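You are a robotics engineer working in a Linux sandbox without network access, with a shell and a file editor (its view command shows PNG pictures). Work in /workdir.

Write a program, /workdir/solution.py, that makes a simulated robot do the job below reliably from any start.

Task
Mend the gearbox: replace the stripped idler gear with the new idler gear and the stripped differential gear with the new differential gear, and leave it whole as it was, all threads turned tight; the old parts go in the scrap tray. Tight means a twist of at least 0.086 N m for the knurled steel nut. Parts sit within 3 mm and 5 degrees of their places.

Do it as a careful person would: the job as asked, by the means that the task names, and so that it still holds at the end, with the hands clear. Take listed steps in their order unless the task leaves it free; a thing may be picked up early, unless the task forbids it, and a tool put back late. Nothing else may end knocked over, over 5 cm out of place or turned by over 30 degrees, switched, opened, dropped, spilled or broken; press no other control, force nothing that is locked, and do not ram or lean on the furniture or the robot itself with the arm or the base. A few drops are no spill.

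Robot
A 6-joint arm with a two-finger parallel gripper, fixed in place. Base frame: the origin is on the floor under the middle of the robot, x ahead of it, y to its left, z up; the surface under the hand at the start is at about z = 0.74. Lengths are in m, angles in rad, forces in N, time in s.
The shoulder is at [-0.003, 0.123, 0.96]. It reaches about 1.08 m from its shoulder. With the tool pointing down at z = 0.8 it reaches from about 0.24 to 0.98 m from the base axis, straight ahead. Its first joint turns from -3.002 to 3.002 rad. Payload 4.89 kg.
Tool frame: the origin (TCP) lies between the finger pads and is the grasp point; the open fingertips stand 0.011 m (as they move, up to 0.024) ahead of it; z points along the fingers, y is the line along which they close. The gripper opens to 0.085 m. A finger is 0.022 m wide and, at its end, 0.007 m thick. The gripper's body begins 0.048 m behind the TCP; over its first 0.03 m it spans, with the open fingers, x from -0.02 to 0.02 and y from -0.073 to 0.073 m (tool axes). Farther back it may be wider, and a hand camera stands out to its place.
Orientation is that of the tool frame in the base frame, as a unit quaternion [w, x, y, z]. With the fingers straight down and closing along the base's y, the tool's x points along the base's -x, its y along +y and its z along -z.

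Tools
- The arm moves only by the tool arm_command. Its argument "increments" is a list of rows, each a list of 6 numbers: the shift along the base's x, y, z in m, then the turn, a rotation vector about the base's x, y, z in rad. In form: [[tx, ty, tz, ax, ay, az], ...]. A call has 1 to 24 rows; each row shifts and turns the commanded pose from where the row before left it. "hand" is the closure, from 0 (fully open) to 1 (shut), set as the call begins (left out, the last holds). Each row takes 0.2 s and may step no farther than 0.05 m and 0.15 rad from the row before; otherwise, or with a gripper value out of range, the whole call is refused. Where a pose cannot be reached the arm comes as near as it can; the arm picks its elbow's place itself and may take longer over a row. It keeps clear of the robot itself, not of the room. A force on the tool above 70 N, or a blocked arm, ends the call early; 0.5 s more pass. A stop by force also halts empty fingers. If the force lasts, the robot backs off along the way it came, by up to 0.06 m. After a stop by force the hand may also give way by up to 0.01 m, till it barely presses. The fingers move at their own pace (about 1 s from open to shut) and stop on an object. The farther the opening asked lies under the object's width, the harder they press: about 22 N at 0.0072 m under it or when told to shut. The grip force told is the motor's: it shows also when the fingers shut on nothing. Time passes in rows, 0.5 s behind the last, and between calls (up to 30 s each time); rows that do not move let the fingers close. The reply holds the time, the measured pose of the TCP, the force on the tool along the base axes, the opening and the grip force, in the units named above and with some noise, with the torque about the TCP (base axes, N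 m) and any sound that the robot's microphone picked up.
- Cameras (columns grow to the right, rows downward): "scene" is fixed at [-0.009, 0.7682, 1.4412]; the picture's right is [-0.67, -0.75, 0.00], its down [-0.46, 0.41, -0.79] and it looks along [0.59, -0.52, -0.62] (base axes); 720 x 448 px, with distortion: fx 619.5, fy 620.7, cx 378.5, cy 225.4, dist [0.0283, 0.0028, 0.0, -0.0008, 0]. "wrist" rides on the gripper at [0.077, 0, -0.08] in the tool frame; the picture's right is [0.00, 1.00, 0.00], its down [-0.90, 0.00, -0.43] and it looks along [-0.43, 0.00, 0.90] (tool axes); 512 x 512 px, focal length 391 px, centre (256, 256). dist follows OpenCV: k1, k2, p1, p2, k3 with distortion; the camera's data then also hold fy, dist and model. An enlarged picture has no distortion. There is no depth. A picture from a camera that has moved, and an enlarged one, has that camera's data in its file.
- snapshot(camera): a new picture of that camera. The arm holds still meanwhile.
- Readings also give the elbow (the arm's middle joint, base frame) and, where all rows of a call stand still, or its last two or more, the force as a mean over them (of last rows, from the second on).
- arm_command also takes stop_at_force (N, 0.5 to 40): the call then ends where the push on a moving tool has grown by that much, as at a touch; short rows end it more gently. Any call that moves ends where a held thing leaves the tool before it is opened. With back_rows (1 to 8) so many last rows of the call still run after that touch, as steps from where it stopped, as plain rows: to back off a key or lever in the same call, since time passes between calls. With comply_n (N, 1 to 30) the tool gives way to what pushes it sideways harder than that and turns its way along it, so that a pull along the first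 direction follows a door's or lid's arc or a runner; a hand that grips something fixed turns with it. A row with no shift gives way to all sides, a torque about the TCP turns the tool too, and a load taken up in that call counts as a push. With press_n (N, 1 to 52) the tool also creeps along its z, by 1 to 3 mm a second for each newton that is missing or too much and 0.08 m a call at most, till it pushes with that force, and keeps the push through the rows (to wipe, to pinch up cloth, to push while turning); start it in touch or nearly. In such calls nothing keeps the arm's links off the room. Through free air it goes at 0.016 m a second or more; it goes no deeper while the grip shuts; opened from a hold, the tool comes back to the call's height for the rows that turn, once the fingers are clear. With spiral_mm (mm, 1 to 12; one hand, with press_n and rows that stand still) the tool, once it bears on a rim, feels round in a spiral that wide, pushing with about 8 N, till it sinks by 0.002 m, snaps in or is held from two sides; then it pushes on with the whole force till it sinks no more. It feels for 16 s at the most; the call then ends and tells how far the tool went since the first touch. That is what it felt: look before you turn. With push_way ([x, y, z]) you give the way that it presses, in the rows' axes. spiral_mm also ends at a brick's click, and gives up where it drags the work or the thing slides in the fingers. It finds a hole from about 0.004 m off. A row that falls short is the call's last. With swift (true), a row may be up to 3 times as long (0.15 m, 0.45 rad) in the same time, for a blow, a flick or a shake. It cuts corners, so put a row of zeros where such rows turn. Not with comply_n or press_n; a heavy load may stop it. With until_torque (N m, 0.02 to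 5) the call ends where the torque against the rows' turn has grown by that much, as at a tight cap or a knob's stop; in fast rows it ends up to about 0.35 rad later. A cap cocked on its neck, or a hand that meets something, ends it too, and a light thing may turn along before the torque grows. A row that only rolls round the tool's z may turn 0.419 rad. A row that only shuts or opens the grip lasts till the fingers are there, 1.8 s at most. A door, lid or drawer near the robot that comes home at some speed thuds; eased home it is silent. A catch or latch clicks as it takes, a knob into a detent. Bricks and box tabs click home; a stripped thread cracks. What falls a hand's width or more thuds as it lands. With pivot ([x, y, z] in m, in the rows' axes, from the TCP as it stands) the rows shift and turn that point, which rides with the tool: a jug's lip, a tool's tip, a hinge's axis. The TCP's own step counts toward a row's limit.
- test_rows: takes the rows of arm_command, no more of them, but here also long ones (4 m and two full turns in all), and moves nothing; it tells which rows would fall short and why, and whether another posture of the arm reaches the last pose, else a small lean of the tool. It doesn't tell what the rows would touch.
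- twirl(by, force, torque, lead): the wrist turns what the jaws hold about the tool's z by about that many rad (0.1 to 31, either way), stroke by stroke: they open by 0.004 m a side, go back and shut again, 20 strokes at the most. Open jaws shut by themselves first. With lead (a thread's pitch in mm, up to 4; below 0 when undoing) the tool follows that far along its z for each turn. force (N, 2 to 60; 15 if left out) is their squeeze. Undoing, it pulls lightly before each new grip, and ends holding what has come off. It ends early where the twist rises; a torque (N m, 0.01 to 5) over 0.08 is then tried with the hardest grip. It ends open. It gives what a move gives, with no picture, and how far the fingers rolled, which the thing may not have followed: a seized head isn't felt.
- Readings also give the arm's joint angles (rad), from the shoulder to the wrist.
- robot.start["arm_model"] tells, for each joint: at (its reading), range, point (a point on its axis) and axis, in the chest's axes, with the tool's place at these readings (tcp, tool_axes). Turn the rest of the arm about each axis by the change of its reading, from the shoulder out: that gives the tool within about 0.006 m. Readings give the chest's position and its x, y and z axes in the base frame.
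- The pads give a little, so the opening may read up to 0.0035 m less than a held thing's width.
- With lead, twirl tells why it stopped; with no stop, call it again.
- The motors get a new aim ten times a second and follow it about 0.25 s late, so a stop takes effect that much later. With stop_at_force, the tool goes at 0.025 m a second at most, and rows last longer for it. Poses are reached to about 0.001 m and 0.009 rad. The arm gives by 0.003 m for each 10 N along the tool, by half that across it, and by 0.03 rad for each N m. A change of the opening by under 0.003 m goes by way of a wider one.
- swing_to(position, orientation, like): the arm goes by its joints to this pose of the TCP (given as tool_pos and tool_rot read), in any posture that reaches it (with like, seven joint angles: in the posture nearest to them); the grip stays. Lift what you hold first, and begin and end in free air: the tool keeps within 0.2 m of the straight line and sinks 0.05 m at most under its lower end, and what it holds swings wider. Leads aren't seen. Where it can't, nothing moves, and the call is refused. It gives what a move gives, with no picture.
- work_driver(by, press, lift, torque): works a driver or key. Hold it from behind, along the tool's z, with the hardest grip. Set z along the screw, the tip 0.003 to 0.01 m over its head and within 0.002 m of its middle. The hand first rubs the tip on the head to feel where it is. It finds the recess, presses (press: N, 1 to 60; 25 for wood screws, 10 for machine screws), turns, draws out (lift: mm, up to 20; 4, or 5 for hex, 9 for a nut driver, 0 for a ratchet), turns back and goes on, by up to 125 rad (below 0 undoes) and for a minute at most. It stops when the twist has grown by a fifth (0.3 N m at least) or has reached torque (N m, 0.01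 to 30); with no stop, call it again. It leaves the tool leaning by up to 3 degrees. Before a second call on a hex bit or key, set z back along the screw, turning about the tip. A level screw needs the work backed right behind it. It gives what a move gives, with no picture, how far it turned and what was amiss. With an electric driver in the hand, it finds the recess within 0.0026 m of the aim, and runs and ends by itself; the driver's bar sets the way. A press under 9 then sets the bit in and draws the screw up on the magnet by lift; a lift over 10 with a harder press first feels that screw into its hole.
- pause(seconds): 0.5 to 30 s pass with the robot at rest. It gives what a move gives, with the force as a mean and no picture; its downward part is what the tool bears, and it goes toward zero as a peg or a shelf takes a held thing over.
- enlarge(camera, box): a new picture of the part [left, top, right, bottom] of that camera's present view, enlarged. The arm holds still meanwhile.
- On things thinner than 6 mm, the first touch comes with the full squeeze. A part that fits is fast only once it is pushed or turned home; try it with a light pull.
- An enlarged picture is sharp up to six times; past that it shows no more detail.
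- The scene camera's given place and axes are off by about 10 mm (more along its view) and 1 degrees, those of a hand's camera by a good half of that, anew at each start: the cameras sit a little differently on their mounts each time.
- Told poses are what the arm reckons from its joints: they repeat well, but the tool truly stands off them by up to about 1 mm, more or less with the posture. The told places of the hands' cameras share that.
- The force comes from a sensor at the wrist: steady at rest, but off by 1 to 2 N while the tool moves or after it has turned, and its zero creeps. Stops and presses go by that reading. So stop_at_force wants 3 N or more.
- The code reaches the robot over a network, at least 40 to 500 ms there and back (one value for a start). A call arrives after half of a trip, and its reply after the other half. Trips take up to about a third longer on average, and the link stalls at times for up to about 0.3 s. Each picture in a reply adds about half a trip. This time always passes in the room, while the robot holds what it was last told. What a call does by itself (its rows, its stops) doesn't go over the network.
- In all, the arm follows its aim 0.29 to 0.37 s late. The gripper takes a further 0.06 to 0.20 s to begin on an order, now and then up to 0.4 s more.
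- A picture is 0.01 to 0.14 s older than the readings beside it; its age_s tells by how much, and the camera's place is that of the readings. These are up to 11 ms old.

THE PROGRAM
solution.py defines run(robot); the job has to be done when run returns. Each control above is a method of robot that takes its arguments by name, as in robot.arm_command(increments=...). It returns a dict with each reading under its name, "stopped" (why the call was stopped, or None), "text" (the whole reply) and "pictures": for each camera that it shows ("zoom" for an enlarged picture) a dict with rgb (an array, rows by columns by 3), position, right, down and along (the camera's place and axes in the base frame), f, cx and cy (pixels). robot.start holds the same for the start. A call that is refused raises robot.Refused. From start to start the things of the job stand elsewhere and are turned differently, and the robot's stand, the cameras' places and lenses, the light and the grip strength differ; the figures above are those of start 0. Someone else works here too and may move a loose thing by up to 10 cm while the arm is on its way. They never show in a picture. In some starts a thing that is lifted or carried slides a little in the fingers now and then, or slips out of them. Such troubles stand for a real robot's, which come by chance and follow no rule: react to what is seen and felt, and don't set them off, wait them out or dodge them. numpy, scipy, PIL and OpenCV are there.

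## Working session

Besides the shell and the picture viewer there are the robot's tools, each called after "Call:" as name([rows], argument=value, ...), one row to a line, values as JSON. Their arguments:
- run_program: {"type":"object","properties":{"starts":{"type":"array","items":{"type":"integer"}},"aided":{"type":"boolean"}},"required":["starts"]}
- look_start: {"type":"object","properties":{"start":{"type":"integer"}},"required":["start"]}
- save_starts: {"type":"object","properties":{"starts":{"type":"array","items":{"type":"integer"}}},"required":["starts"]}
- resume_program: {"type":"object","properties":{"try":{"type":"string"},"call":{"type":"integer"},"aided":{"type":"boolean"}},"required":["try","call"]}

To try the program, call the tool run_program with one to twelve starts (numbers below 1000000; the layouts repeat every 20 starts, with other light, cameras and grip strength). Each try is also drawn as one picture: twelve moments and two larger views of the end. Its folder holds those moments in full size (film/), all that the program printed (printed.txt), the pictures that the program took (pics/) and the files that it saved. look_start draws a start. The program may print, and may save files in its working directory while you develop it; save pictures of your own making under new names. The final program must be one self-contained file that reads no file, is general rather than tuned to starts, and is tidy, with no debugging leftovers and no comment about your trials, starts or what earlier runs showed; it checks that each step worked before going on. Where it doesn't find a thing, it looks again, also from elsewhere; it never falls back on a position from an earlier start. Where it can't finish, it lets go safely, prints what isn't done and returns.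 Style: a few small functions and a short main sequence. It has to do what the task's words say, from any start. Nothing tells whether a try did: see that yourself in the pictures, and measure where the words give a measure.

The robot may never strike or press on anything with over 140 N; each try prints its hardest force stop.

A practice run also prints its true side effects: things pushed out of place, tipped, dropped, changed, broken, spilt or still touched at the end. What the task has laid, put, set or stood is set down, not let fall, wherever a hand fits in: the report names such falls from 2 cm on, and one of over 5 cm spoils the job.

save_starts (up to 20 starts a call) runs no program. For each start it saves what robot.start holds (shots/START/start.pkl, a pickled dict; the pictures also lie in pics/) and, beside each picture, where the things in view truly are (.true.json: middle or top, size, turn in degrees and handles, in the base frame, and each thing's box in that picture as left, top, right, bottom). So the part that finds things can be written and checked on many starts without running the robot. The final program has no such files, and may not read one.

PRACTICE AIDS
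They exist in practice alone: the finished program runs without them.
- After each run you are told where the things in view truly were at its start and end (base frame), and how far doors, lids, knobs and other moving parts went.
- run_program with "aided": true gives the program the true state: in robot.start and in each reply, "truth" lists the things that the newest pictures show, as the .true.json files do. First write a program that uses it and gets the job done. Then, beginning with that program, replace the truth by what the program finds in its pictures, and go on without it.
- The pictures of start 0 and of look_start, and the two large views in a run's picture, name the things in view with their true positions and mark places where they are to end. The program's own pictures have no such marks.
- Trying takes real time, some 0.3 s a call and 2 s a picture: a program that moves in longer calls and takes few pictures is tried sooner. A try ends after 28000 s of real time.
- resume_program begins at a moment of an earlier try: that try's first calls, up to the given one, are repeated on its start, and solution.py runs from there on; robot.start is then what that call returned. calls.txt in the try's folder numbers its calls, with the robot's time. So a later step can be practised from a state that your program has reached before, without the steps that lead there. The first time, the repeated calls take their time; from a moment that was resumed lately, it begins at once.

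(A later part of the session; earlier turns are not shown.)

Call:
run_program(starts=[56,57,58,59,60,61,62,63,64,65,66,67])

```text
start 56: the program ran to its end; ended at 1321 s after 697 calls; force stops 0; side effects: none; picture: runs/035_start56/film.png
truly, at the start (base frame, m): idler gear middle [0.354, 0.445, 0.756], turned -1.0 degrees; differential gear middle [0.35, 0.592, 0.763], turned 42.0 degrees; gearbox cover middle [0.23, 0.681, 0.772], turned -45.0 degrees; spur gear middle [0.203, 0.708, 0.8], turned -45.0 degrees; knurled steel nut middle [0.183, 0.728, 0.787], turned -45.0 degrees; knurled steel nut middle [0.276, 0.634, 0.787], turned -45.0 degrees; knurled steel nut middle [0.203, 0.708, 0.811], turned -45.0 degrees; stripped differential gear middle [0.247, 0.664, 0.777], turned -45.0 degrees; scrap top [0.122, 0.873, 0.753], turned -45.0 degrees; gearbox case middle [0.228, 0.682, 0.782], turned -45.0 degrees; gearbox board middle [0.25, 0.696, 0.747], turned -45.0 degrees
truly, at the end (base frame, m): differential gear middle [0.246, 0.664, 0.777], turned 34.0 degrees; gearbox cover middle [0.229, 0.682, 0.772], turned -45.0 degrees; spur gear middle [0.202, 0.708, 0.8], turned -42.0 degrees; knurled steel nut middle [0.182, 0.728, 0.787], turned 150.0 degrees; knurled steel nut middle [0.276, 0.634, 0.787], turned 134.0 degrees; knurled steel nut middle [0.202, 0.708, 0.811], turned 150.0 degrees; stripped idler gear middle [0.1, 0.891, 0.76], turned -40.0 degrees; stripped differential gear middle [0.135, 0.856, 0.767], turned -42.0 degrees; scrap top [0.122, 0.873, 0.753], turned -45.0 degrees; gearbox case middle [0.228, 0.682, 0.782], turned -45.0 degrees; gearbox board middle [0.249, 0.697, 0.747], turned -45.0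 degrees; scrap tray middle [0.122, 0.873, 0.76], turned -45.0 degrees; gearbox leaflet middle [0.453, 0.895, 0.873], turned -38.0 degrees
The gearbox is mended.

start 57: the program ran to its end; ended at 1419 s after 701 calls; force stops 0; side effects: none; picture: runs/035_start57/film.png
truly, at the start (base frame, m): idler gear middle [0.559, 0.147, 0.756], turned 110.0 degrees; differential gear middle [0.421, 0.241, 0.754], turned -92.0 degrees; gearbox cover middle [0.544, 0.269, 0.772], turned -90.0 degrees; spur gear middle [0.544, 0.307, 0.8], turned -90.0 degrees; knurled steel nut middle [0.544, 0.335, 0.787], turned -90.0 degrees; knurled steel nut middle [0.544, 0.203, 0.787], turned -90.0 degrees; knurled steel nut middle [0.544, 0.307, 0.811], turned -90.0 degrees; stripped differential gear middle [0.544, 0.245, 0.777], turned -90.0 degrees; scrap top [0.604, 0.481, 0.753], turned -90.0 degrees; gearbox case middle [0.544, 0.271, 0.782], turned -90.0 degrees
truly, at the end (base frame, m): differential gear middle [0.544, 0.246, 0.777], turned -97.0 degrees; gearbox cover middle [0.544, 0.27, 0.772], turned -90.0 degrees; spur gear middle [0.544, 0.308, 0.8], turned -88.0 degrees; knurled steel nut middle [0.544, 0.336, 0.787], turned 115.0 degrees; knurled steel nut middle [0.544, 0.204, 0.787], turned 92.0 degrees; knurled steel nut middle [0.544, 0.308, 0.811], turned -102.0 degrees; stripped idler gear middle [0.602, 0.511, 0.76], turned -85.0 degrees; stripped differential gear middle [0.602, 0.46, 0.767], turned -87.0 degrees; scrap top [0.604, 0.481, 0.753], turned -90.0 degrees; gearbox case middle [0.544, 0.272, 0.782], turned -90.0 degrees; gearbox board middle [0.569, 0.266, 0.747], turned -90.0 degrees; scrap tray middle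 [0.604, 0.481, 0.76], turned -90.0 degrees; gearbox leaflet middle [0.817, 0.272, 0.873], turned -85.0 degrees
The gearbox is mended.

start 58: the program ran to its end; ended at 1538 s after 746 calls; force stops 0; side effects: none; picture: runs/035_start58/film.png
truly, at the start (base frame, m): idler gear middle [0.447, -0.569, 0.756], turned 72.0 degrees; differential gear middle [0.251, -0.548, 0.762], turned 147.0 degrees; gearbox cover middle [0.369, -0.644, 0.772], turned 180.0 degrees; spur gear middle [0.407, -0.644, 0.8], turned -180.0 degrees; knurled steel nut middle [0.435, -0.644, 0.787], turned 180.0 degrees; knurled steel nut middle [0.303, -0.644, 0.787], turned 180.0 degrees; knurled steel nut middle [0.407, -0.644, 0.811], turned 180.0 degrees; stripped differential gear middle [0.345, -0.644, 0.777], turned -180.0 degrees; scrap top [0.581, -0.704, 0.753], turned -180.0 degrees; gearbox case middle [0.371, -0.644, 0.782], turned 180.0 degrees; gearbox board middle [0.366, -0.669, 0.747], turned -180.0 degrees
truly, at the end (base frame, m): differential gear middle [0.347, -0.643, 0.777], turned -130.0 degrees; gearbox cover middle [0.371, -0.643, 0.772], turned -180.0 degrees; spur gear middle [0.409, -0.643, 0.8], turned -178.0 degrees; knurled steel nut middle [0.437, -0.643, 0.787], turned 47.0 degrees; knurled steel nut middle [0.305, -0.643, 0.787], turned 4.0 degrees; knurled steel nut middle [0.409, -0.643, 0.811], turned 25.0 degrees; stripped idler gear middle [0.611, -0.701, 0.76], turned -175.0 degrees; stripped differential gear middle [0.56, -0.702, 0.767], turned -177.0 degrees; scrap top [0.582, -0.704, 0.753], turned 180.0 degrees; gearbox case middle [0.373, -0.643, 0.782], turned 180.0 degrees; gearbox board middle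 [0.367, -0.669, 0.747], turned 180.0 degrees; scrap tray middle [0.582, -0.704, 0.76], turned 180.0 degrees; gearbox leaflet middle [0.389, -0.948, 0.873], turned 166.0 degrees
The gearbox is mended.

start 59: the program ran to its end; ended at 1521 s after 772 calls; force stops 0; side effects: none; picture: runs/035_start59/film.png
truly, at the start (base frame, m): idler gear middle [0.387, -0.665, 0.756], turned -78.0 degrees; differential gear middle [0.035, -0.648, 0.763], turned -49.0 degrees; gearbox cover middle [0.269, -0.594, 0.772], turned 180.0 degrees; spur gear middle [0.307, -0.594, 0.8], turned -180.0 degrees; knurled steel nut middle [0.335, -0.594, 0.787], turned 180.0 degrees; knurled steel nut middle [0.203, -0.594, 0.787], turned 180.0 degrees; knurled steel nut middle [0.307, -0.594, 0.811], turned 180.0 degrees; stripped differential gear middle [0.245, -0.594, 0.777], turned -180.0 degrees; scrap top [0.481, -0.654, 0.753], turned -180.0 degrees
truly, at the end (base frame, m): differential gear middle [0.245, -0.595, 0.777], turned -51.0 degrees; gearbox cover middle [0.27, -0.595, 0.772], turned -180.0 degrees; spur gear middle [0.308, -0.595, 0.8], turned -178.0 degrees; knurled steel nut middle [0.335, -0.595, 0.787], turned 20.0 degrees; knurled steel nut middle [0.203, -0.595, 0.787], turned 19.0 degrees; knurled steel nut middle [0.307, -0.595, 0.811], turned 29.0 degrees; stripped idler gear middle [0.511, -0.652, 0.76], turned -175.0 degrees; stripped differential gear middle [0.461, -0.654, 0.767], turned -177.0 degrees; scrap top [0.481, -0.654, 0.753], turned -180.0 degrees; gearbox case middle [0.271, -0.595, 0.782], turned -180.0 degrees; gearbox board middle [0.266, -0.619, 0.747], turned -180.0 degrees; scrap tray middle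 [0.481, -0.654, 0.76], turned -180.0 degrees; gearbox leaflet middle [0.367, -0.891, 0.873], turned -169.0 degrees
The gearbox is mended.

start 60: the program ran to its end; ended at 1553 s after 758 calls; force stops 0; side effects: none; picture: runs/035_start60/film.png
truly, at the start (base frame, m): idler gear middle [0.468, 0.348, 0.756], turned -77.0 degrees; differential gear middle [0.347, 0.22, 0.754], turned -14.0 degrees; gearbox cover middle [0.544, 0.319, 0.772], turned -90.0 degrees; spur gear middle [0.544, 0.357, 0.8], turned -90.0 degrees; knurled steel nut middle [0.544, 0.385, 0.787], turned -90.0 degrees; knurled steel nut middle [0.544, 0.253, 0.787], turned -90.0 degrees; knurled steel nut middle [0.544, 0.357, 0.811], turned -90.0 degrees; stripped differential gear middle [0.544, 0.295, 0.777], turned -90.0 degrees; scrap top [0.604, 0.531, 0.753], turned -90.0 degrees; gearbox case middle [0.544, 0.321, 0.782], turned -90.0 degrees; gearbox board middle [0.569, 0.316, 0.747], turned -90.0 degrees; gearbox leaflet middle [0.844, 0.314, 0.873], turned -81.0 degrees; scrap tray middle [0.604, 0.531, 0.76], turned -90.0 degrees
truly, at the end (base frame, m): differential gear middle [0.543, 0.296, 0.777], turned -18.0 degrees; gearbox cover middle [0.544, 0.32, 0.772], turned -90.0 degrees; spur gear middle [0.544, 0.358, 0.8], turned -88.0 degrees; knurled steel nut middle [0.544, 0.386, 0.787], turned 117.0 degrees; knurled steel nut middle [0.544, 0.254, 0.787], turned 85.0 degrees; knurled steel nut middle [0.544, 0.358, 0.811], turned -107.0 degrees; stripped idler gear middle [0.601, 0.561, 0.76], turned -85.0 degrees; stripped differential gear middle [0.602, 0.51, 0.767], turned -87.0 degrees; scrap top [0.604, 0.532, 0.753],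 turned -90.0 degrees; gearbox case middle [0.544, 0.322, 0.782], turned -90.0 degrees; gearbox board middle [0.569, 0.317, 0.747], turned -90.0 degrees; scrap tray middle [0.604, 0.532, 0.76], turned -90.0 degrees; gearbox leaflet middle [0.844, 0.314, 0.873], turned -81.0 degrees
The gearbox is mended.

start 61: the program ran to its end; ended at 1788 s after 977 calls; force stops 0; side effects: none; picture: runs/035_start61/film.png
truly, at the start (base frame, m): idler gear middle [0.393, 0.278, 0.747], turned -156.0 degrees; differential gear middle [0.387, 0.136, 0.754], turned -177.0 degrees; gearbox cover middle [0.544, 0.269, 0.772], turned -90.0 degrees; spur gear middle [0.544, 0.307, 0.8], turned -90.0 degrees; knurled steel nut middle [0.544, 0.335, 0.787], turned -90.0 degrees; knurled steel nut middle [0.544, 0.203, 0.787], turned -90.0 degrees; knurled steel nut middle [0.544, 0.307, 0.811], turned -90.0 degrees; stripped differential gear middle [0.544, 0.245, 0.777], turned -90.0 degrees; scrap top [0.604, 0.481, 0.753], turned -90.0 degrees
truly, at the end (base frame, m): differential gear middle [0.542, 0.246, 0.777], turned -176.0 degrees; gearbox cover middle [0.542, 0.27, 0.772], turned -90.0 degrees; spur gear middle [0.542, 0.308, 0.8], turned -88.0 degrees; knurled steel nut middle [0.542, 0.308, 0.811], turned -108.0 degrees; knurled steel nut middle [0.542, 0.204, 0.787], turned 94.0 degrees; knurled steel nut middle [0.542, 0.336, 0.787], turned 157.0 degrees; stripped idler gear middle [0.601, 0.51, 0.76], turned -85.0 degrees; stripped differential gear middle [0.599, 0.46, 0.767], turned -87.0 degrees; scrap top [0.603, 0.482, 0.753], turned -90.0 degrees; gearbox case middle [0.542, 0.272, 0.782], turned -90.0 degrees; gearbox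 board middle [0.568, 0.266, 0.747], turned -90.0 degrees; scrap tray middle [0.603, 0.482, 0.76], turned -90.0 degrees; gearbox leaflet middle [0.804, 0.323, 0.873], turned -88.0 degrees
The gearbox is mended.

start 62: the program ran to its end; ended at 1440 s after 762 calls; force stops 0; side effects: none; picture: runs/035_start62/film.png
truly, at the start (base frame, m): idler gear middle [0.477, 0.253, 0.756], turned -30.0 degrees; differential gear middle [0.554, 0.048, 0.759], turned 65.0 degrees; gearbox cover middle [0.544, 0.369, 0.772], turned -90.0 degrees; spur gear middle [0.544, 0.407, 0.8], turned -90.0 degrees; knurled steel nut middle [0.544, 0.435, 0.787], turned -90.0 degrees; knurled steel nut middle [0.544, 0.303, 0.787], turned -90.0 degrees; knurled steel nut middle [0.544, 0.407, 0.811], turned -90.0 degrees; stripped differential gear middle [0.544, 0.345, 0.777], turned -90.0 degrees; scrap top [0.604, 0.581, 0.753], turned -90.0 degrees; gearbox case middle [0.544, 0.371, 0.782], turned -90.0 degrees; gearbox board middle [0.569, 0.366, 0.747], turned -90.0 degrees; scrap tray middle [0.604, 0.581, 0.76], turned -90.0 degrees
truly, at the end (base frame, m): differential gear middle [0.545, 0.345, 0.777], turned 69.0 degrees; gearbox cover middle [0.544, 0.37, 0.772], turned -91.0 degrees; spur gear middle [0.545, 0.408, 0.8], turned -88.0 degrees; knurled steel nut middle [0.545, 0.436, 0.787], turned 117.0 degrees; knurled steel nut middle [0.544, 0.304, 0.787], turned 88.0 degrees; knurled steel nut middle [0.545, 0.408, 0.811], turned 106.0 degrees; stripped idler gear middle [0.601, 0.61, 0.76], turned -85.0 degrees; stripped differential gear middle [0.602, 0.561, 0.767], turned -87.0 degrees; scrap top [0.604, 0.581, 0.753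], turned -90.0 degrees; gearbox case middle [0.545, 0.372, 0.782], turned -90.0 degrees; gearbox board middle [0.569, 0.366, 0.747], turned -90.0 degrees; scrap tray middle [0.604, 0.581, 0.76], turned -90.0 degrees; gearbox leaflet middle [0.829, 0.473, 0.873], turned -89.0 degrees
The gearbox is mended.

start 63: the program ran to its end; ended at 1453 s after 772 calls; force stops 0; side effects: none; picture: runs/035_start63/film.png
truly, at the start (base frame, m): idler gear middle [0.298, -0.688, 0.756], turned 63.0 degrees; differential gear middle [0.054, -0.535, 0.76], turned -97.0 degrees; gearbox cover middle [0.369, -0.594, 0.772], turned 180.0 degrees; spur gear middle [0.407, -0.594, 0.8], turned -180.0 degrees; knurled steel nut middle [0.435, -0.594, 0.787], turned 180.0 degrees; knurled steel nut middle [0.303, -0.594, 0.787], turned 180.0 degrees; knurled steel nut middle [0.407, -0.594, 0.811], turned 180.0 degrees; stripped differential gear middle [0.345, -0.594, 0.777], turned -180.0 degrees; scrap top [0.581, -0.654, 0.753], turned -180.0 degrees
truly, at the end (base frame, m): differential gear middle [0.346, -0.594, 0.777], turned -94.0 degrees; gearbox cover middle [0.37, -0.594, 0.772], turned 180.0 degrees; spur gear middle [0.408, -0.594, 0.8], turned -178.0 degrees; knurled steel nut middle [0.436, -0.594, 0.787], turned 24.0 degrees; knurled steel nut middle [0.304, -0.594, 0.787], turned -1.0 degrees; knurled steel nut middle [0.408, -0.594, 0.811], turned 24.0 degrees; stripped idler gear middle [0.611, -0.653, 0.76], turned -175.0 degrees; stripped differential gear middle [0.56, -0.652, 0.767], turned -177.0 degrees; scrap top [0.582, -0.654, 0.753], turned 180.0 degrees; gearbox case middle [0.372, -0.594, 0.782], turned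 180.0 degrees; gearbox board middle [0.367, -0.619, 0.747], turned 180.0 degrees; scrap tray middle [0.582, -0.654, 0.76], turned 180.0 degrees; gearbox leaflet middle [0.394, -0.914, 0.873], turned 166.0 degrees
The gearbox is mended.

start 64: the program ran to its end; ended at 1528 s after 753 calls; force stops 0; side effects: none; picture: runs/035_start64/film.png
truly, at the start (base frame, m): idler gear middle [0.351, 0.544, 0.756], turned 90.0 degrees; differential gear middle [0.274, 0.501, 0.763], turned -36.0 degrees; gearbox cover middle [0.159, 0.681, 0.772], turned -45.0 degrees; spur gear middle [0.132, 0.708, 0.8], turned -45.0 degrees; knurled steel nut middle [0.112, 0.728, 0.787], turned -45.0 degrees; knurled steel nut middle [0.206, 0.634, 0.787], turned -45.0 degrees; knurled steel nut middle [0.132, 0.708, 0.811], turned -45.0 degrees; stripped differential gear middle [0.176, 0.664, 0.777], turned -45.0 degrees; scrap top [0.052, 0.873, 0.753], turned -45.0 degrees; gearbox case middle [0.158, 0.682, 0.782], turned -45.0 degrees; gearbox board middle [0.179, 0.696, 0.747], turned -45.0 degrees
truly, at the end (base frame, m): differential gear middle [0.177, 0.665, 0.777], turned -30.0 degrees; gearbox cover middle [0.16, 0.682, 0.772], turned -45.0 degrees; spur gear middle [0.133, 0.708, 0.8], turned -43.0 degrees; knurled steel nut middle [0.114, 0.728, 0.787], turned 155.0 degrees; knurled steel nut middle [0.207, 0.635, 0.787], turned 136.0 degrees; knurled steel nut middle [0.133, 0.708, 0.811], turned 155.0 degrees; stripped idler gear middle [0.03, 0.894, 0.76], turned -40.0 degrees; stripped differential gear middle [0.066, 0.858, 0.767], turned -42.0 degrees; scrap top [0.052, 0.874, 0.753], turned -45.0 degrees; gearbox case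 middle [0.159, 0.683, 0.782], turned -45.0 degrees; gearbox board middle [0.18, 0.697, 0.747], turned -45.0 degrees; scrap tray middle [0.052, 0.874, 0.76], turned -45.0 degrees; gearbox leaflet middle [0.284, 0.967, 0.873], turned -47.0 degrees
The gearbox is mended.

start 65: the program ran to its end; ended at 1337 s after 711 calls; force stops 0; side effects: none; picture: runs/035_start65/film.png
truly, at the start (base frame, m): idler gear middle [0.467, -0.543, 0.747], turned 70.0 degrees; differential gear middle [0.445, -0.418, 0.763], turned -78.0 degrees; gearbox cover middle [0.681, -0.301, 0.772], turned -135.0 degrees; spur gear middle [0.708, -0.274, 0.8], turned -135.0 degrees; knurled steel nut middle [0.728, -0.254, 0.787], turned -135.0 degrees; knurled steel nut middle [0.634, -0.347, 0.787], turned -135.0 degrees; knurled steel nut middle [0.708, -0.274, 0.811], turned -135.0 degrees; stripped differential gear middle [0.664, -0.318, 0.777], turned -135.0 degrees; scrap top [0.873, -0.193, 0.753], turned -135.0 degrees; gearbox case middle [0.682, -0.299, 0.782], turned -135.0 degrees; gearbox board middle [0.697, -0.32, 0.747], turned -135.0 degrees; scrap tray middle [0.873, -0.193, 0.76], turned -135.0 degrees
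truly, at the end (base frame, m): differential gear middle [0.664, -0.317, 0.777], turned -77.0 degrees; gearbox cover middle [0.681, -0.3, 0.772], turned -135.0 degrees; spur gear middle [0.708, -0.274, 0.8], turned -133.0 degrees; knurled steel nut middle [0.728, -0.254, 0.787], turned 62.0 degrees; knurled steel nut middle [0.634, -0.347, 0.787], turned 60.0 degrees; knurled steel nut middle [0.708, -0.274, 0.811], turned 73.0 degrees; stripped idler gear middle [0.892, -0.171, 0.76], turned -130.0 degrees; stripped differential gear middle [0.858, -0.206, 0.767], turned -132.0 degrees; scrap top [0.873, -0.193, 0.753], turned -135.0 degrees; gearbox case middle [0.682, -0.299, 0.782], turned -135.0 degrees; gearbox board middle [0.697, -0.32, 0.747], turned -135.0 degrees; scrap tray middle [0.873, -0.193, 0.76], turned -135.0 degrees; gearbox leaflet middle [0.871, -0.526, 0.873], turned -146.0 degrees
The gearbox is mended.

start 66: the program ran to its end; ended at 1564 s after 828 calls; force stops 0; side effects: none; picture: runs/035_start66/film.png
truly, at the start (base frame, m): idler gear middle [0.674, 0.164, 0.756], turned -95.0 degrees; differential gear middle [0.397, 0.08, 0.754], turned 53.0 degrees; gearbox cover middle [0.594, 0.169, 0.772], turned -90.0 degrees; spur gear middle [0.594, 0.207, 0.8], turned -90.0 degrees; knurled steel nut middle [0.594, 0.235, 0.787], turned -90.0 degrees; knurled steel nut middle [0.594, 0.103, 0.787], turned -90.0 degrees; knurled steel nut middle [0.594, 0.207, 0.811], turned -90.0 degrees; stripped differential gear middle [0.594, 0.145, 0.777], turned -90.0 degrees; scrap top [0.654, 0.381, 0.753], turned -90.0 degrees; scrap tray middle [0.654, 0.381, 0.76], turned -90.0 degrees; gearbox case middle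 [0.594, 0.171, 0.782], turned -90.0 degrees; gearbox board middle [0.619, 0.166, 0.747], turned -90.0 degrees
truly, at the end (base frame, m): differential gear middle [0.594, 0.146, 0.777], turned 47.0 degrees; gearbox cover middle [0.594, 0.17, 0.772], turned -90.0 degrees; spur gear middle [0.593, 0.208, 0.8], turned -88.0 degrees; knurled steel nut middle [0.593, 0.236, 0.787], turned 101.0 degrees; knurled steel nut middle [0.593, 0.104, 0.787], turned 112.0 degrees; knurled steel nut middle [0.593, 0.208, 0.811], turned 120.0 degrees; stripped idler gear middle [0.651, 0.411, 0.76], turned -85.0 degrees; stripped differential gear middle [0.652, 0.36, 0.767], turned -87.0 degrees; scrap top [0.654, 0.382, 0.753], turned -90.0 degrees; gearbox case middle [0.593, 0.172, 0.782], turned -90.0 degrees; gearbox board middle [0.619, 0.167, 0.747], turned -90.0 degrees; scrap tray middle [0.654, 0.382, 0.76], turned -90.0 degrees; gearbox leaflet middle [0.913, 0.22, 0.873], turned -103.0 degrees
The gearbox is mended.

start 67: the program ran to its end; ended at 1426 s after 720 calls; force stops 0; side effects: none; picture: runs/035_start67/film.png
truly, at the start (base frame, m): idler gear middle [0.147, -0.669, 0.756], turned 89.0 degrees; differential gear middle [0.048, -0.558, 0.763], turned 135.0 degrees; gearbox cover middle [0.319, -0.594, 0.772], turned 180.0 degrees; spur gear middle [0.357, -0.594, 0.8], turned -180.0 degrees; knurled steel nut middle [0.385, -0.594, 0.787], turned 180.0 degrees; knurled steel nut middle [0.253, -0.594, 0.787], turned 180.0 degrees; knurled steel nut middle [0.357, -0.594, 0.811], turned 180.0 degrees; stripped differential gear middle [0.295, -0.594, 0.777], turned -180.0 degrees; scrap top [0.531, -0.654, 0.753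], turned -180.0 degrees
truly, at the end (base frame, m): differential gear middle [0.296, -0.595, 0.777], turned 137.0 degrees; gearbox cover middle [0.32, -0.595, 0.772], turned -180.0 degrees; spur gear middle [0.358, -0.594, 0.8], turned -178.0 degrees; knurled steel nut middle [0.386, -0.594, 0.787], turned 43.0 degrees; knurled steel nut middle [0.254, -0.595, 0.787], turned 11.0 degrees; knurled steel nut middle [0.358, -0.594, 0.811], turned 19.0 degrees; stripped idler gear middle [0.561, -0.652, 0.76], turned -175.0 degrees; stripped differential gear middle [0.511, -0.654, 0.767], turned -178.0 degrees; scrap top [0.531, -0.655, 0.753], turned 180.0 degrees; gearbox case middle [0.322, -0.594, 0.782], turned -180.0 degrees; gearbox board middle [0.316, -0.62, 0.747], turned -180.0 degrees; scrap tray middle [0.531, -0.655, 0.76], turned 180.0 degrees; gearbox leaflet middle [0.343, -0.88, 0.873], turned 178.0 degrees
The gearbox is mended.
```

```bash
cd /workdir && ls runs/035_start61 && cat runs/035_start61/printed.txt && head -20 runs/035_start61/calls.txt | cut -c1-260; for s in 56 57 58 59 60 61 62 63 64 65 66 67; do echo "$s: twirl $(grep -c twirl runs/035_start$s/calls.txt) snap $(grep -c snapshot runs/035_start$s/calls.txt) lines $(wc -l < runs/035_start$s/calls.txt)"; done
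```

```text
calls.txt
film
film.png
pics
printed.txt
solution.py
The gearbox is mended.
1 0.1 s snapshot
2 2.6 s swing_to
3 2.8 s snapshot
4 3.2 s test_rows
5 5.0 s arm_command
6 5.1 s snapshot
7 5.4 s test_rows
8 7.4 s arm_command
9 7.6 s snapshot
10 7.8 s test_rows
11 11.2 s arm_command
12 11.4 s snapshot
13 11.7 s test_rows
14 15.0 s arm_command
15 15.2 s snapshot
16 15.5 s test_rows
17 18.9 s arm_command
18 19.0 s snapshot
19 28.8 s arm_command
20 32.5 s arm_command
56: twirl 6 snap 38 lines 697
57: twirl 7 snap 38 lines 701
58: twirl 19 snap 39 lines 746
59: twirl 6 snap 42 lines 772
60: twirl 7 snap 43 lines 758
61: twirl 6 snap 55 lines 977
62: twirl 6 snap 41 lines 762
63: twirl 6 snap 40 lines 772
64: twirl 6 snap 41 lines 753
65: twirl 6 snap 38 lines 711
66: twirl 6 snap 47 lines 828
67: twirl 6 snap 39 lines 720
```

View /workdir/runs/035_start61/film.png

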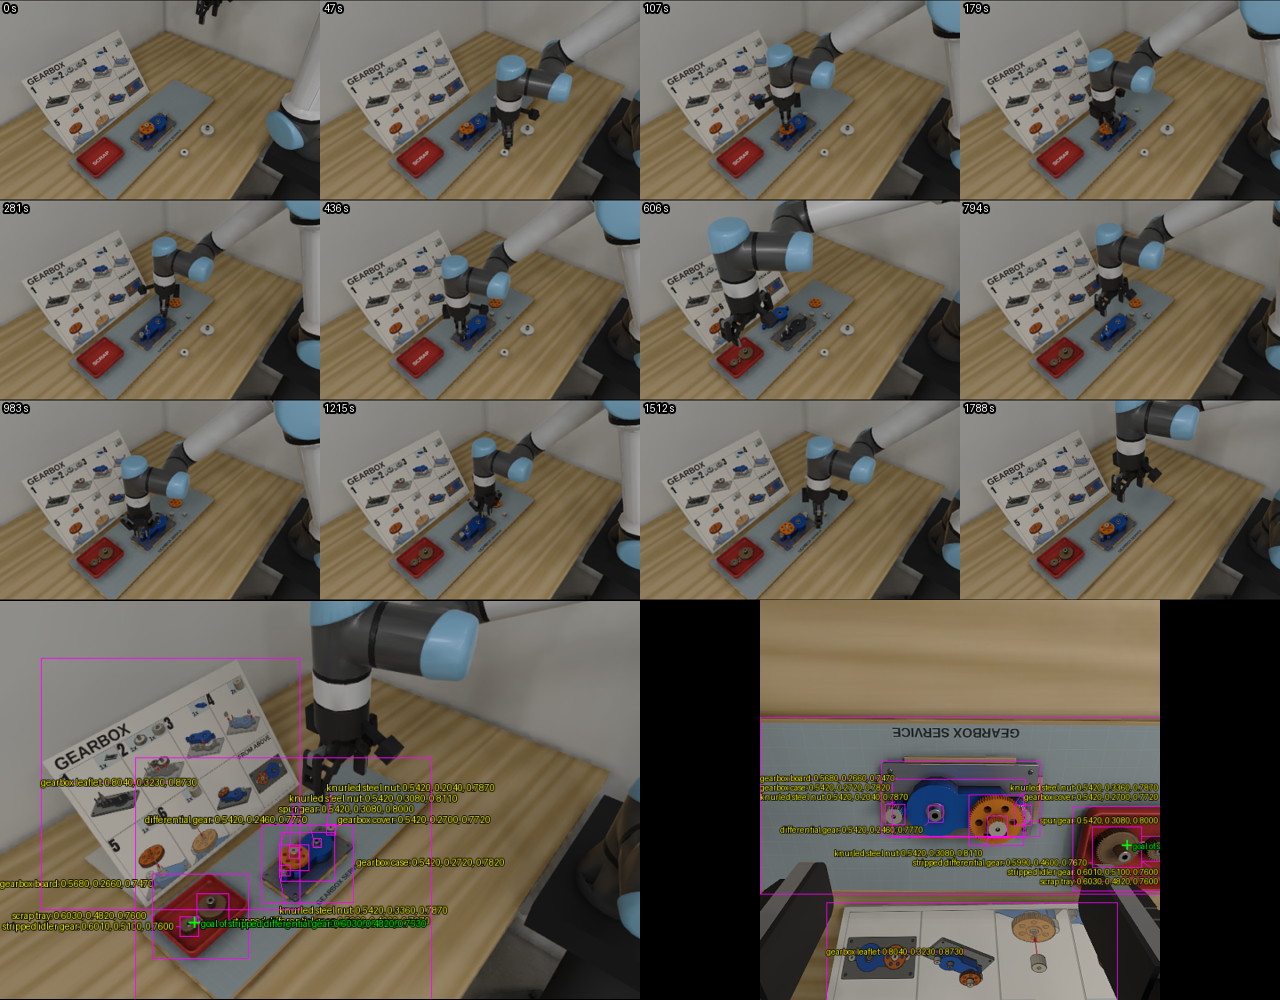

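```bash
cd /workdir && cat src/f_work.py src/g_job.py
```

```text
# ---------------------------------------------------------------- handling the parts

THREAD = 4.3 * MM  # a nut's rise from tight to free
PLAY = 12 * MM  # how much wider than a part the fingers open
TIPPING_HEIGHT = .1  # how high above its place a part is turned over
TIGHT, FIRM = .125, .18  # N m: the twist that must be felt on a nut, and what it then gets if the grip allows


class Mechanic(Bench):
    """Takes parts off, lays them down and fits them."""

    def grips(self, part, kind, slant):
        """The hand's poses on a part and their costs; the best has that slant, is across the case and has room."""
        turns, slants = grid(kind.turns, np.unique([slant, *span(.5, .25)])).T
        hands = part.pose @ grip_poses(kind, turns, slants)
        points = carry(hands, np.vstack([finger_points(kind), HAND[(HAND[:, 2] < .11) | ~HAND[:, :2].any(1)]]))
        room = sum(weight * np.minimum(self.headroom(points, margin, part), MM)
                   for weight, margin in ((1, 0), (.4, 3 * MM)))
        wrist = np.abs(self.arm.unwound(hands) - self.arm.middle_yaw(hands))
        tried = sum(norm(hands - hand, axis=(1, 2)) < .4 for hand in part.tried)
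        costs = (np.abs(wrap(yaw_of(hands) - yaw_of(self.case) - ACROSS)) + 5 * np.abs(hands[:, 2, 1]) - room / MM
                 + 20 * np.maximum(wrist - 2.3, 0) + 12 * np.abs(slants - slant) + 4 * kind.axis[0] * np.cos(turns)
                 + 12 * tried + 8 * (kind is not part.kind))
        return [(cost, kind, hand) for cost, hand in zip(costs, hands)]

    def topple(self, part):
        """With shut fingers, push a leaning part away from what it leans on, at the highest point with a free way."""
        yaw = np.arctan2(*part.pose[1::-1, 2] * part.pose[2, 2])
        sweep = carry(upright(yaw=yaw), grid(span(.04, .005), [0], [0]))
        sweeps = carry(part.pose, footprint(part.kind, -8 * MM) - (0, 0, part.kind.height / 2))[:, None] + sweep
        tips = sweeps[np.argmax(sweeps[:, 0, 2] + (self.headroom(sweeps, 14 * MM, part) > 3 * MM))]
        yaw = yaw_of(self.case) + wrap(yaw - yaw_of(self.case), np.pi)
        start, end = upright(tips[[0, -1]] + (0, 0, fingertips(SHUT)), yaw)
        self.travel(raised(start, .04), SHUT)
        part.fallen, part.tried = True, []
        if self.arm.move(start, step=5 * MM, stop_at_force=5):
            self.arm.move(end, step=5 * MM, stop_at_force=5)

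    def reach_for(self, part, slant=0.):
        """Bring the open fingers down round a part."""
        grips = [grip for kind in (part.kind, *part.kind.regrips) for grip in self.grips(part, kind, slant)]
        grips.sort(key=lambda grip: grip[0])
        if part.proper is COVER and abs(part.pose[2, 0]) > .3 and (part.tried or grips[0][0] > 12):
            self.topple(part)
            raise Trouble(f"the {part.name} stands on its edge")
        for _, part.kind, hand in grips:
            if self.arm.reaches(raised(hand, .08), hand):
                break
        else:
            raise Trouble(f"the {part.name} is out of reach")
        part.tried.append(hand)
        above = hand @ upright((0, 0, part.kind.depth + 3 * MM))
        self.travel(raised(above, .02), part.kind.width + PLAY)
        self.arm.line_up(above)
        self.arm.aim = self.arm.pose
        self.arm.go(hand, step=2.5 * MM, stop_at_force=4)
        part.tried.clear()

    def check_grip(self):
        part = self.held
        if abs(self.arm.gap - part.kind.width + MM) > 3.5 * MM:
            raise Trouble(f"the {part.name} is not in the hand")

    def see_grip(self):
        """Look just where the part lies in the fingers, and that it has not slid."""
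        self.check_grip()
        part, hand = self.held, self.arm.pose
        pose, score = fit_held(self.look(carry(hand @ self.load, footprint(part.kind))), part.kind, hand, self.load)
        if score < FAIR_FIT:
            raise Trouble(f"the {part.name} does not lie right in the hand")
        self.load = inv(hand) @ pose

    def pick_up(self, part, slant=0.):
        """Grip a part, unscrew it if it is a nut on its thread, and lift it clear."""
        self.reach_for(part, slant)
        threaded = part.proper is NUT and self.is_on_pin(part)
        if threaded and part.mounted:
            self.turn_nut(part, 6.8 * TURN, SHUT)
        part.mounted = False
        clear = 6 * MM - min(self.headroom(carry(part.pose, underside(part.kind)), 2 * MM, part), 0)
        for _ in range(8):
            self.arm.set_gap(SHUT)
            start = self.arm.aim
            self.held, self.load = part, inv(self.arm.pose) @ part.pose
            self.load[1, 3] = 0  # the fingers centre it
            self.check_grip()
            if not self.arm.feel(start[2, 3] + clear, 6):
                return self.check_grip()
            self.check_grip()
            self.held = None
            self.arm.go(start, part.kind.width + PLAY, step=2 * MM)
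            if not threaded:
                break
            self.turn_nut(part, TURN, SHUT)
        raise Trouble(f"the {part.name} does not come free")

    def let_go(self):
        part, self.held = self.held, None
        part.pose = self.arm.pose @ self.load
        self.arm.set_gap(part.kind.width + PLAY)

    def lose_track(self, part):
        """Note that a part has left the hand, and may have fallen any way."""
        middle = carry(self.arm.pose @ self.load, [(0, 0, -part.kind.height / 2)])
        place = (*middle[0, :2], self.ground(middle, but=part)[0] + part.kind.height)
        part.pose, part.fallen, self.held = upright(place, yaw_of(self.arm.pose @ self.load)), True, None

    def free_place(self, frame, floor, wish):
        """The hand's pose that lays the held part on a floor of that frame, near the wish, with room round it."""
        part, level = self.held, frame[2, 3] + floor
        places = grid(span(.1, .01), span(.28, .01), [floor + part.kind.height])
        yaw = yaw_of(self.case) - yaw_of(frame) + ACROSS + yaw_of(self.load)
        poses = frame @ upright(places[np.argsort(norm(places[:, :2] - wish, axis=1))], yaw)
        for spare in (9 * MM, 4 * MM):
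            around = np.vstack([footprint(part.kind, spare), carry(inv(self.load), finger_points(part.kind, spare))])
            for pose, hand in zip(poses, poses @ inv(self.load)):
                if (self.ground(carry(pose, around), but=part).max() < level + MM
                        and self.ground(carry(pose, footprint(part.kind)), but=part).min() > level - MM
                        and self.headroom(carry(hand, HAND), 10 * MM, part) > 0
                        and self.arm.reaches(raised(hand, .1))):
                    return hand
        raise Trouble(f"there is no room for the {part.name}")

    def lay_down(self, hand):
        self.travel(hand)
        self.arm.move(raised(hand, 10 * MM), step=5 * MM, stop_at_force=6)
        self.check_grip()
        if not self.arm.feel(hand[2, 3] - 12 * MM, 3.5):
            raise Trouble(f"the {self.held.name} met no floor")
        self.check_grip()
        self.let_go()

    def lay_aside(self):
        wish = (.1, 0) if self.held.proper is COVER else (0, -.14)
        self.lay_down(self.free_place(self.case, 0, wish))

    def tipping_place(self):
        """A pose low over the board, leaning sideways so that the arm stays high, with room for the whole hand."""
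        part = self.held
        places = grid(span(.1, .02), span(.26, .02), [0])
        places = places[np.argsort(norm(places[:, :2] - (-.05, -.12), axis=1))]
        spine = carry(self.load, [(0, y * MM, -part.kind.height / 2) for y, _, _ in part.kind.discs])
        for lean, spare, place, side in product((1.45, 1.2), (20 * MM, 4 * MM), places, (-ACROSS, ACROSS)):
            hand = self.case @ upright(place, side) @ pose_of(turn=(0, lean, 0))
            hand = raised(hand, self.floor - carry(hand, np.vstack([finger_points(part.kind), spine]))[:, 2].min())
            landing = upright(carry(hand @ self.load, (0, 0, -part.kind.height / 2)), yaw_of(self.case))
            around = self.ground(carry(landing, footprint(part.kind, spare)), but=part)
            high = raised(hand, TIPPING_HEIGHT)
            if (np.abs(around - self.floor).max() < MM and self.headroom(carry(hand, HAND), 15 * MM, part) > 3 * MM
                    and self.arm.reaches(upright(high[:3, 3], yaw_of(hand)), high, hand)):
                return hand
        raise Trouble(f"there is no room to turn the {part.name} over")

    def tip_over(self):
        """Lay the held part down with the hand leaning far over, which brings it a face nearer to upright."""
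        part, hand = self.held, self.tipping_place()
        high = raised(hand, TIPPING_HEIGHT)
        self.travel(upright(high[:3, 3], yaw_of(hand)))
        self.arm.go(high)
        self.lay_down(hand)
        self.lose_track(part)
        self.arm.go(high, step=.01)
        self.arm.go(upright(high[:3, 3], yaw_of(hand)))

    def hand_for(self, pose):
        """The hand's pose that brings the held part to that pose, or to one that looks the same."""
        miss = wrap(yaw_of(self.case) + ACROSS - yaw_of(pose @ inv(self.load)))
        pitch = self.held.kind.pitch
        return pose @ upright(yaw=miss - wrap(miss, pitch) if pitch else miss) @ inv(self.load)

    def entry(self, part):
        """How high over its seat a part is clear of its pin."""
        return part.pin_top - part.seat[2, 3] + part.kind.height + 3 * MM

    def offset(self, part):
        """A part's pose as seen from its seat."""
        return inv(self.case @ part.seat) @ part.pose

    def is_on_pin(self, part):
        x, y, z = self.offset(part)[:3, 3]
        return not part.kind.axis[0] and np.hypot(x, y) < 2.5 * MM and -2 * MM < z < self.entry(part) - 6 * MM

    def is_seated(self, part):
        offset = self.offset(part)
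        spin = wrap(yaw_of(offset), part.kind.pitch) if part.kind.pitch else 0
        return (part.kind is part.proper and self.is_on_pin(part) and offset[2, 3] < 1.5 * MM
                and lean_of(offset) < .07 and abs(spin) < .07)

    def insert(self):
        """Slide the held part over its pin, feeling for the hole where it catches."""
        part, seat = self.held, self.case @ self.held.seat
        self.travel(self.hand_for(seat))
        self.arm.line_up(raised(self.hand_for(seat), self.entry(part)))
        self.see_grip()
        hand = self.hand_for(seat)
        self.arm.aim = self.arm.pose
        self.arm.go(raised(hand, self.entry(part) - MM), step=2 * MM)
        rest = hand[2, 3] + (THREAD if part.kind is NUT else 0)
        for _ in range(8):
            before = self.arm.pose[2, 3]
            self.arm.feel(rest - 4 * MM)
            self.check_grip()
            if self.arm.pose[2, 3] < rest + 2 * MM:
                return self.let_go()
            if self.arm.pose[2, 3] > before - MM:
                self.arm.command([STILL] * 5, press_n=6, spiral_mm=3)
                self.arm.aim = self.arm.pose
        raise Trouble(f"the {part.name} does not go on")

    def swing_room(self, nut):
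        """The yaws between which the hand may turn a nut: less where it stands beside the shaft."""
        beside = 0 < abs(nut.seat[1, 3] - 38 * MM) < .05
        if beside:
            return self.arm.unwound(self.case @ upright(yaw=ACROSS)) + np.array([-.8, .8])
        return self.arm.middle_yaw(nut.pose) + np.array([-2.7, 2.7])

    def turn_nut(self, nut, angle, gap):
        """Turn a nut stroke by stroke (above 0 undoes), following it along its thread."""
        low, high = self.swing_room(nut)
        count = 1 + int(abs(angle) / (high - low))
        begin = (low + high - angle / count) / 2
        seat, rise = self.floor + nut.seat[2, 3], 0.
        for _ in range(count):
            free = self.arm.roll(begin, NUT.width + 7 * MM, rise) and self.arm.roll(begin + angle / count, gap)
            if not free or abs(self.arm.gap - NUT.width + MM) > 2.5 * MM:
                raise Trouble(f"the {nut.name} could not be turned")
            rise = np.clip(nut.pose[2, 3] + angle / count * LEAD / TURN, seat, seat + THREAD) - nut.pose[2, 3]
            nut.pose = raised(nut.pose, rise)
        nut.pose = raised(nut.pose, -rise)

    def tighten(self, nut):
        """Run a nut down its stud with a light grip, then turn it with a hard one till the twist is there."""
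        height = np.clip(self.offset(nut)[2, 3], 0, THREAD)
        nut.pose = raised(self.case @ nut.seat, height)
        self.reach_for(nut)
        self.turn_nut(nut, -(height / LEAD + .3) * TURN, NUT.width - 4 * MM)
        begin = self.arm.unwound(self.case @ upright(yaw=ACROSS + .4))
        if not any(self.arm.twirl(begin, TIGHT) for _ in range(12)):
            nut.fallen = True
            self.pick_up(nut)
            raise Trouble(f"the {nut.name} does not get tight")
        self.arm.twirl(begin, FIRM)
        nut.mounted = True

    def recover(self):
        """After a step went wrong: lift the hand, and lay down what it still holds."""
        if self.held and self.arm.gap < self.held.kind.width - 4.5 * MM:
            self.lose_track(self.held)
        if not self.held and self.arm.gap < OPEN - PLAY:
            self.arm.set_gap(self.arm.gap + PLAY / 2)
        self.arm.aim = self.arm.pose
        self.arm.move(at_height(self.arm.aim, max(self.arm.aim[2, 3], self.floor + .11)), step=5 * MM, stop_at_force=10)
        if self.held:
            self.lay_aside()


# ---------------------------------------------------------------- the steps: each says True once it sees its result

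def locate(mechanic, part):
    mechanic.find(part)
    return True


def set_aside(mechanic, part):
    if part.mounted:
        mechanic.find_case()
    else:
        mechanic.find(part)
        x, y, z = carry(inv(mechanic.case), part.pose[:3, 3])
        if lean_of(part.pose) < .1 and z < part.kind.height + 2 * MM and (abs(x) > .06 or abs(y) > .1):
            return True
    mechanic.pick_up(part)
    mechanic.lay_aside()


def scrap(mechanic, part):
    if part.mounted:
        mechanic.find_case()
        if mechanic.inspect(part, part.pose):  # the new gear is to mesh as this one does
            part.seat[:] = part.seat @ upright(yaw=wrap(yaw_of(mechanic.offset(part)), part.kind.pitch))
        mechanic.find_tray()
        part.pose = mechanic.case @ part.seat
    else:
        mechanic.find_tray()
        mechanic.find(part)
        x, y, z = carry(inv(mechanic.tray), part.pose[:3, 3])
        if abs(x) < .045 and abs(y) < .055 and z < TRAY_FLOOR + part.kind.height + 3 * MM:
            return True
    mechanic.pick_up(part)
    mechanic.lay_down(mechanic.free_place(mechanic.tray, TRAY_FLOOR, (0, .03 if part.kind is IDLER else -.02)))


def fit(mechanic, part):
    mechanic.find_case()
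    mechanic.find(part)
    if mechanic.is_seated(part) and (part.mounted or part.kind is not NUT):
        part.mounted = True
        return True
    if part.kind is NUT and mechanic.is_on_pin(part) and not part.mounted:
        mechanic.tighten(part)
        return False
    mechanic.pick_up(part, part.kind.slant)
    if part.kind is part.proper and lean_of(mechanic.load) < .1:
        mechanic.insert()
    elif part.kind is not part.proper and mechanic.load[0, :3] @ part.kind.axis < .1:
        mechanic.tip_over()
    else:
        mechanic.lay_aside()


def persist(mechanic, step, part):
    """Repeat a step till it is seen to be done, or till the same trouble has come four times."""
    troubles = [None]
    for _ in range(16):
        try:
            if troubles[-1]:
                mechanic.recover()
            if step(mechanic, part):
                return
            troubles.append(None)
        except (Trouble, mechanic.robot.Refused) as trouble:
            troubles.append(str(trouble))
            if troubles.count(str(trouble)) == 4:
                raise
    raise Trouble(troubles[-1] or f"the {part.name} does not stay where it is put")


def withdraw(mechanic):
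    """Leave the hand empty and clear of the work."""
    try:
        if mechanic.case is not None:
            mechanic.recover()
            mechanic.travel(mechanic.case @ upright((-.08, 0, .25)), OPEN)
    except (Trouble, mechanic.robot.Refused) as trouble:
        print(f"The hand could not withdraw: {trouble}.")


def run(robot):
    top_nut = make_part("spur gear's nut", NUT, STEEL, 38, 68, 67)
    spur = make_part("spur gear", SPUR, ORANGE, 38, 56, 67)
    nuts = [make_part("cover's nut", NUT, STEEL, y, 44, 43) for y in (-66, 66)]
    cover = make_part("cover", COVER, NAVY, 0, 32, 67)
    old = [make_part("stripped idler gear", IDLER, BROWN, 15, 28, 27),
           make_part("stripped differential gear", DIFF, BROWN, -24, 42, 27)]
    new = [Part(gear.name.replace("stripped", "new"), gear.kind, WHITE, gear.seat, gear.pin_top) for gear in old]
    outer = [top_nut, spur, *nuts, cover]
    mechanic = Mechanic(robot, outer + old + new)
    steps = ([(locate, gear) for gear in new] + [(set_aside, part) for part in outer]
             + [(scrap, gear) for gear in old] + [(fit, part) for part in new + outer[::-1]])
    try:
        mechanic.find_gearbox()
        mechanic.find_tray()
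        while steps:
            persist(mechanic, *steps[0])
            steps.pop(0)
        print("The gearbox is mended.")
    except (Trouble, robot.Refused) as trouble:
        left = "; ".join(f"{step.__name__.replace('_', ' ')} the {part.name}" for step, part in steps)
        print(f"Stopped, because {trouble}. Not done: {left}.")
    withdraw(mechanic)
```

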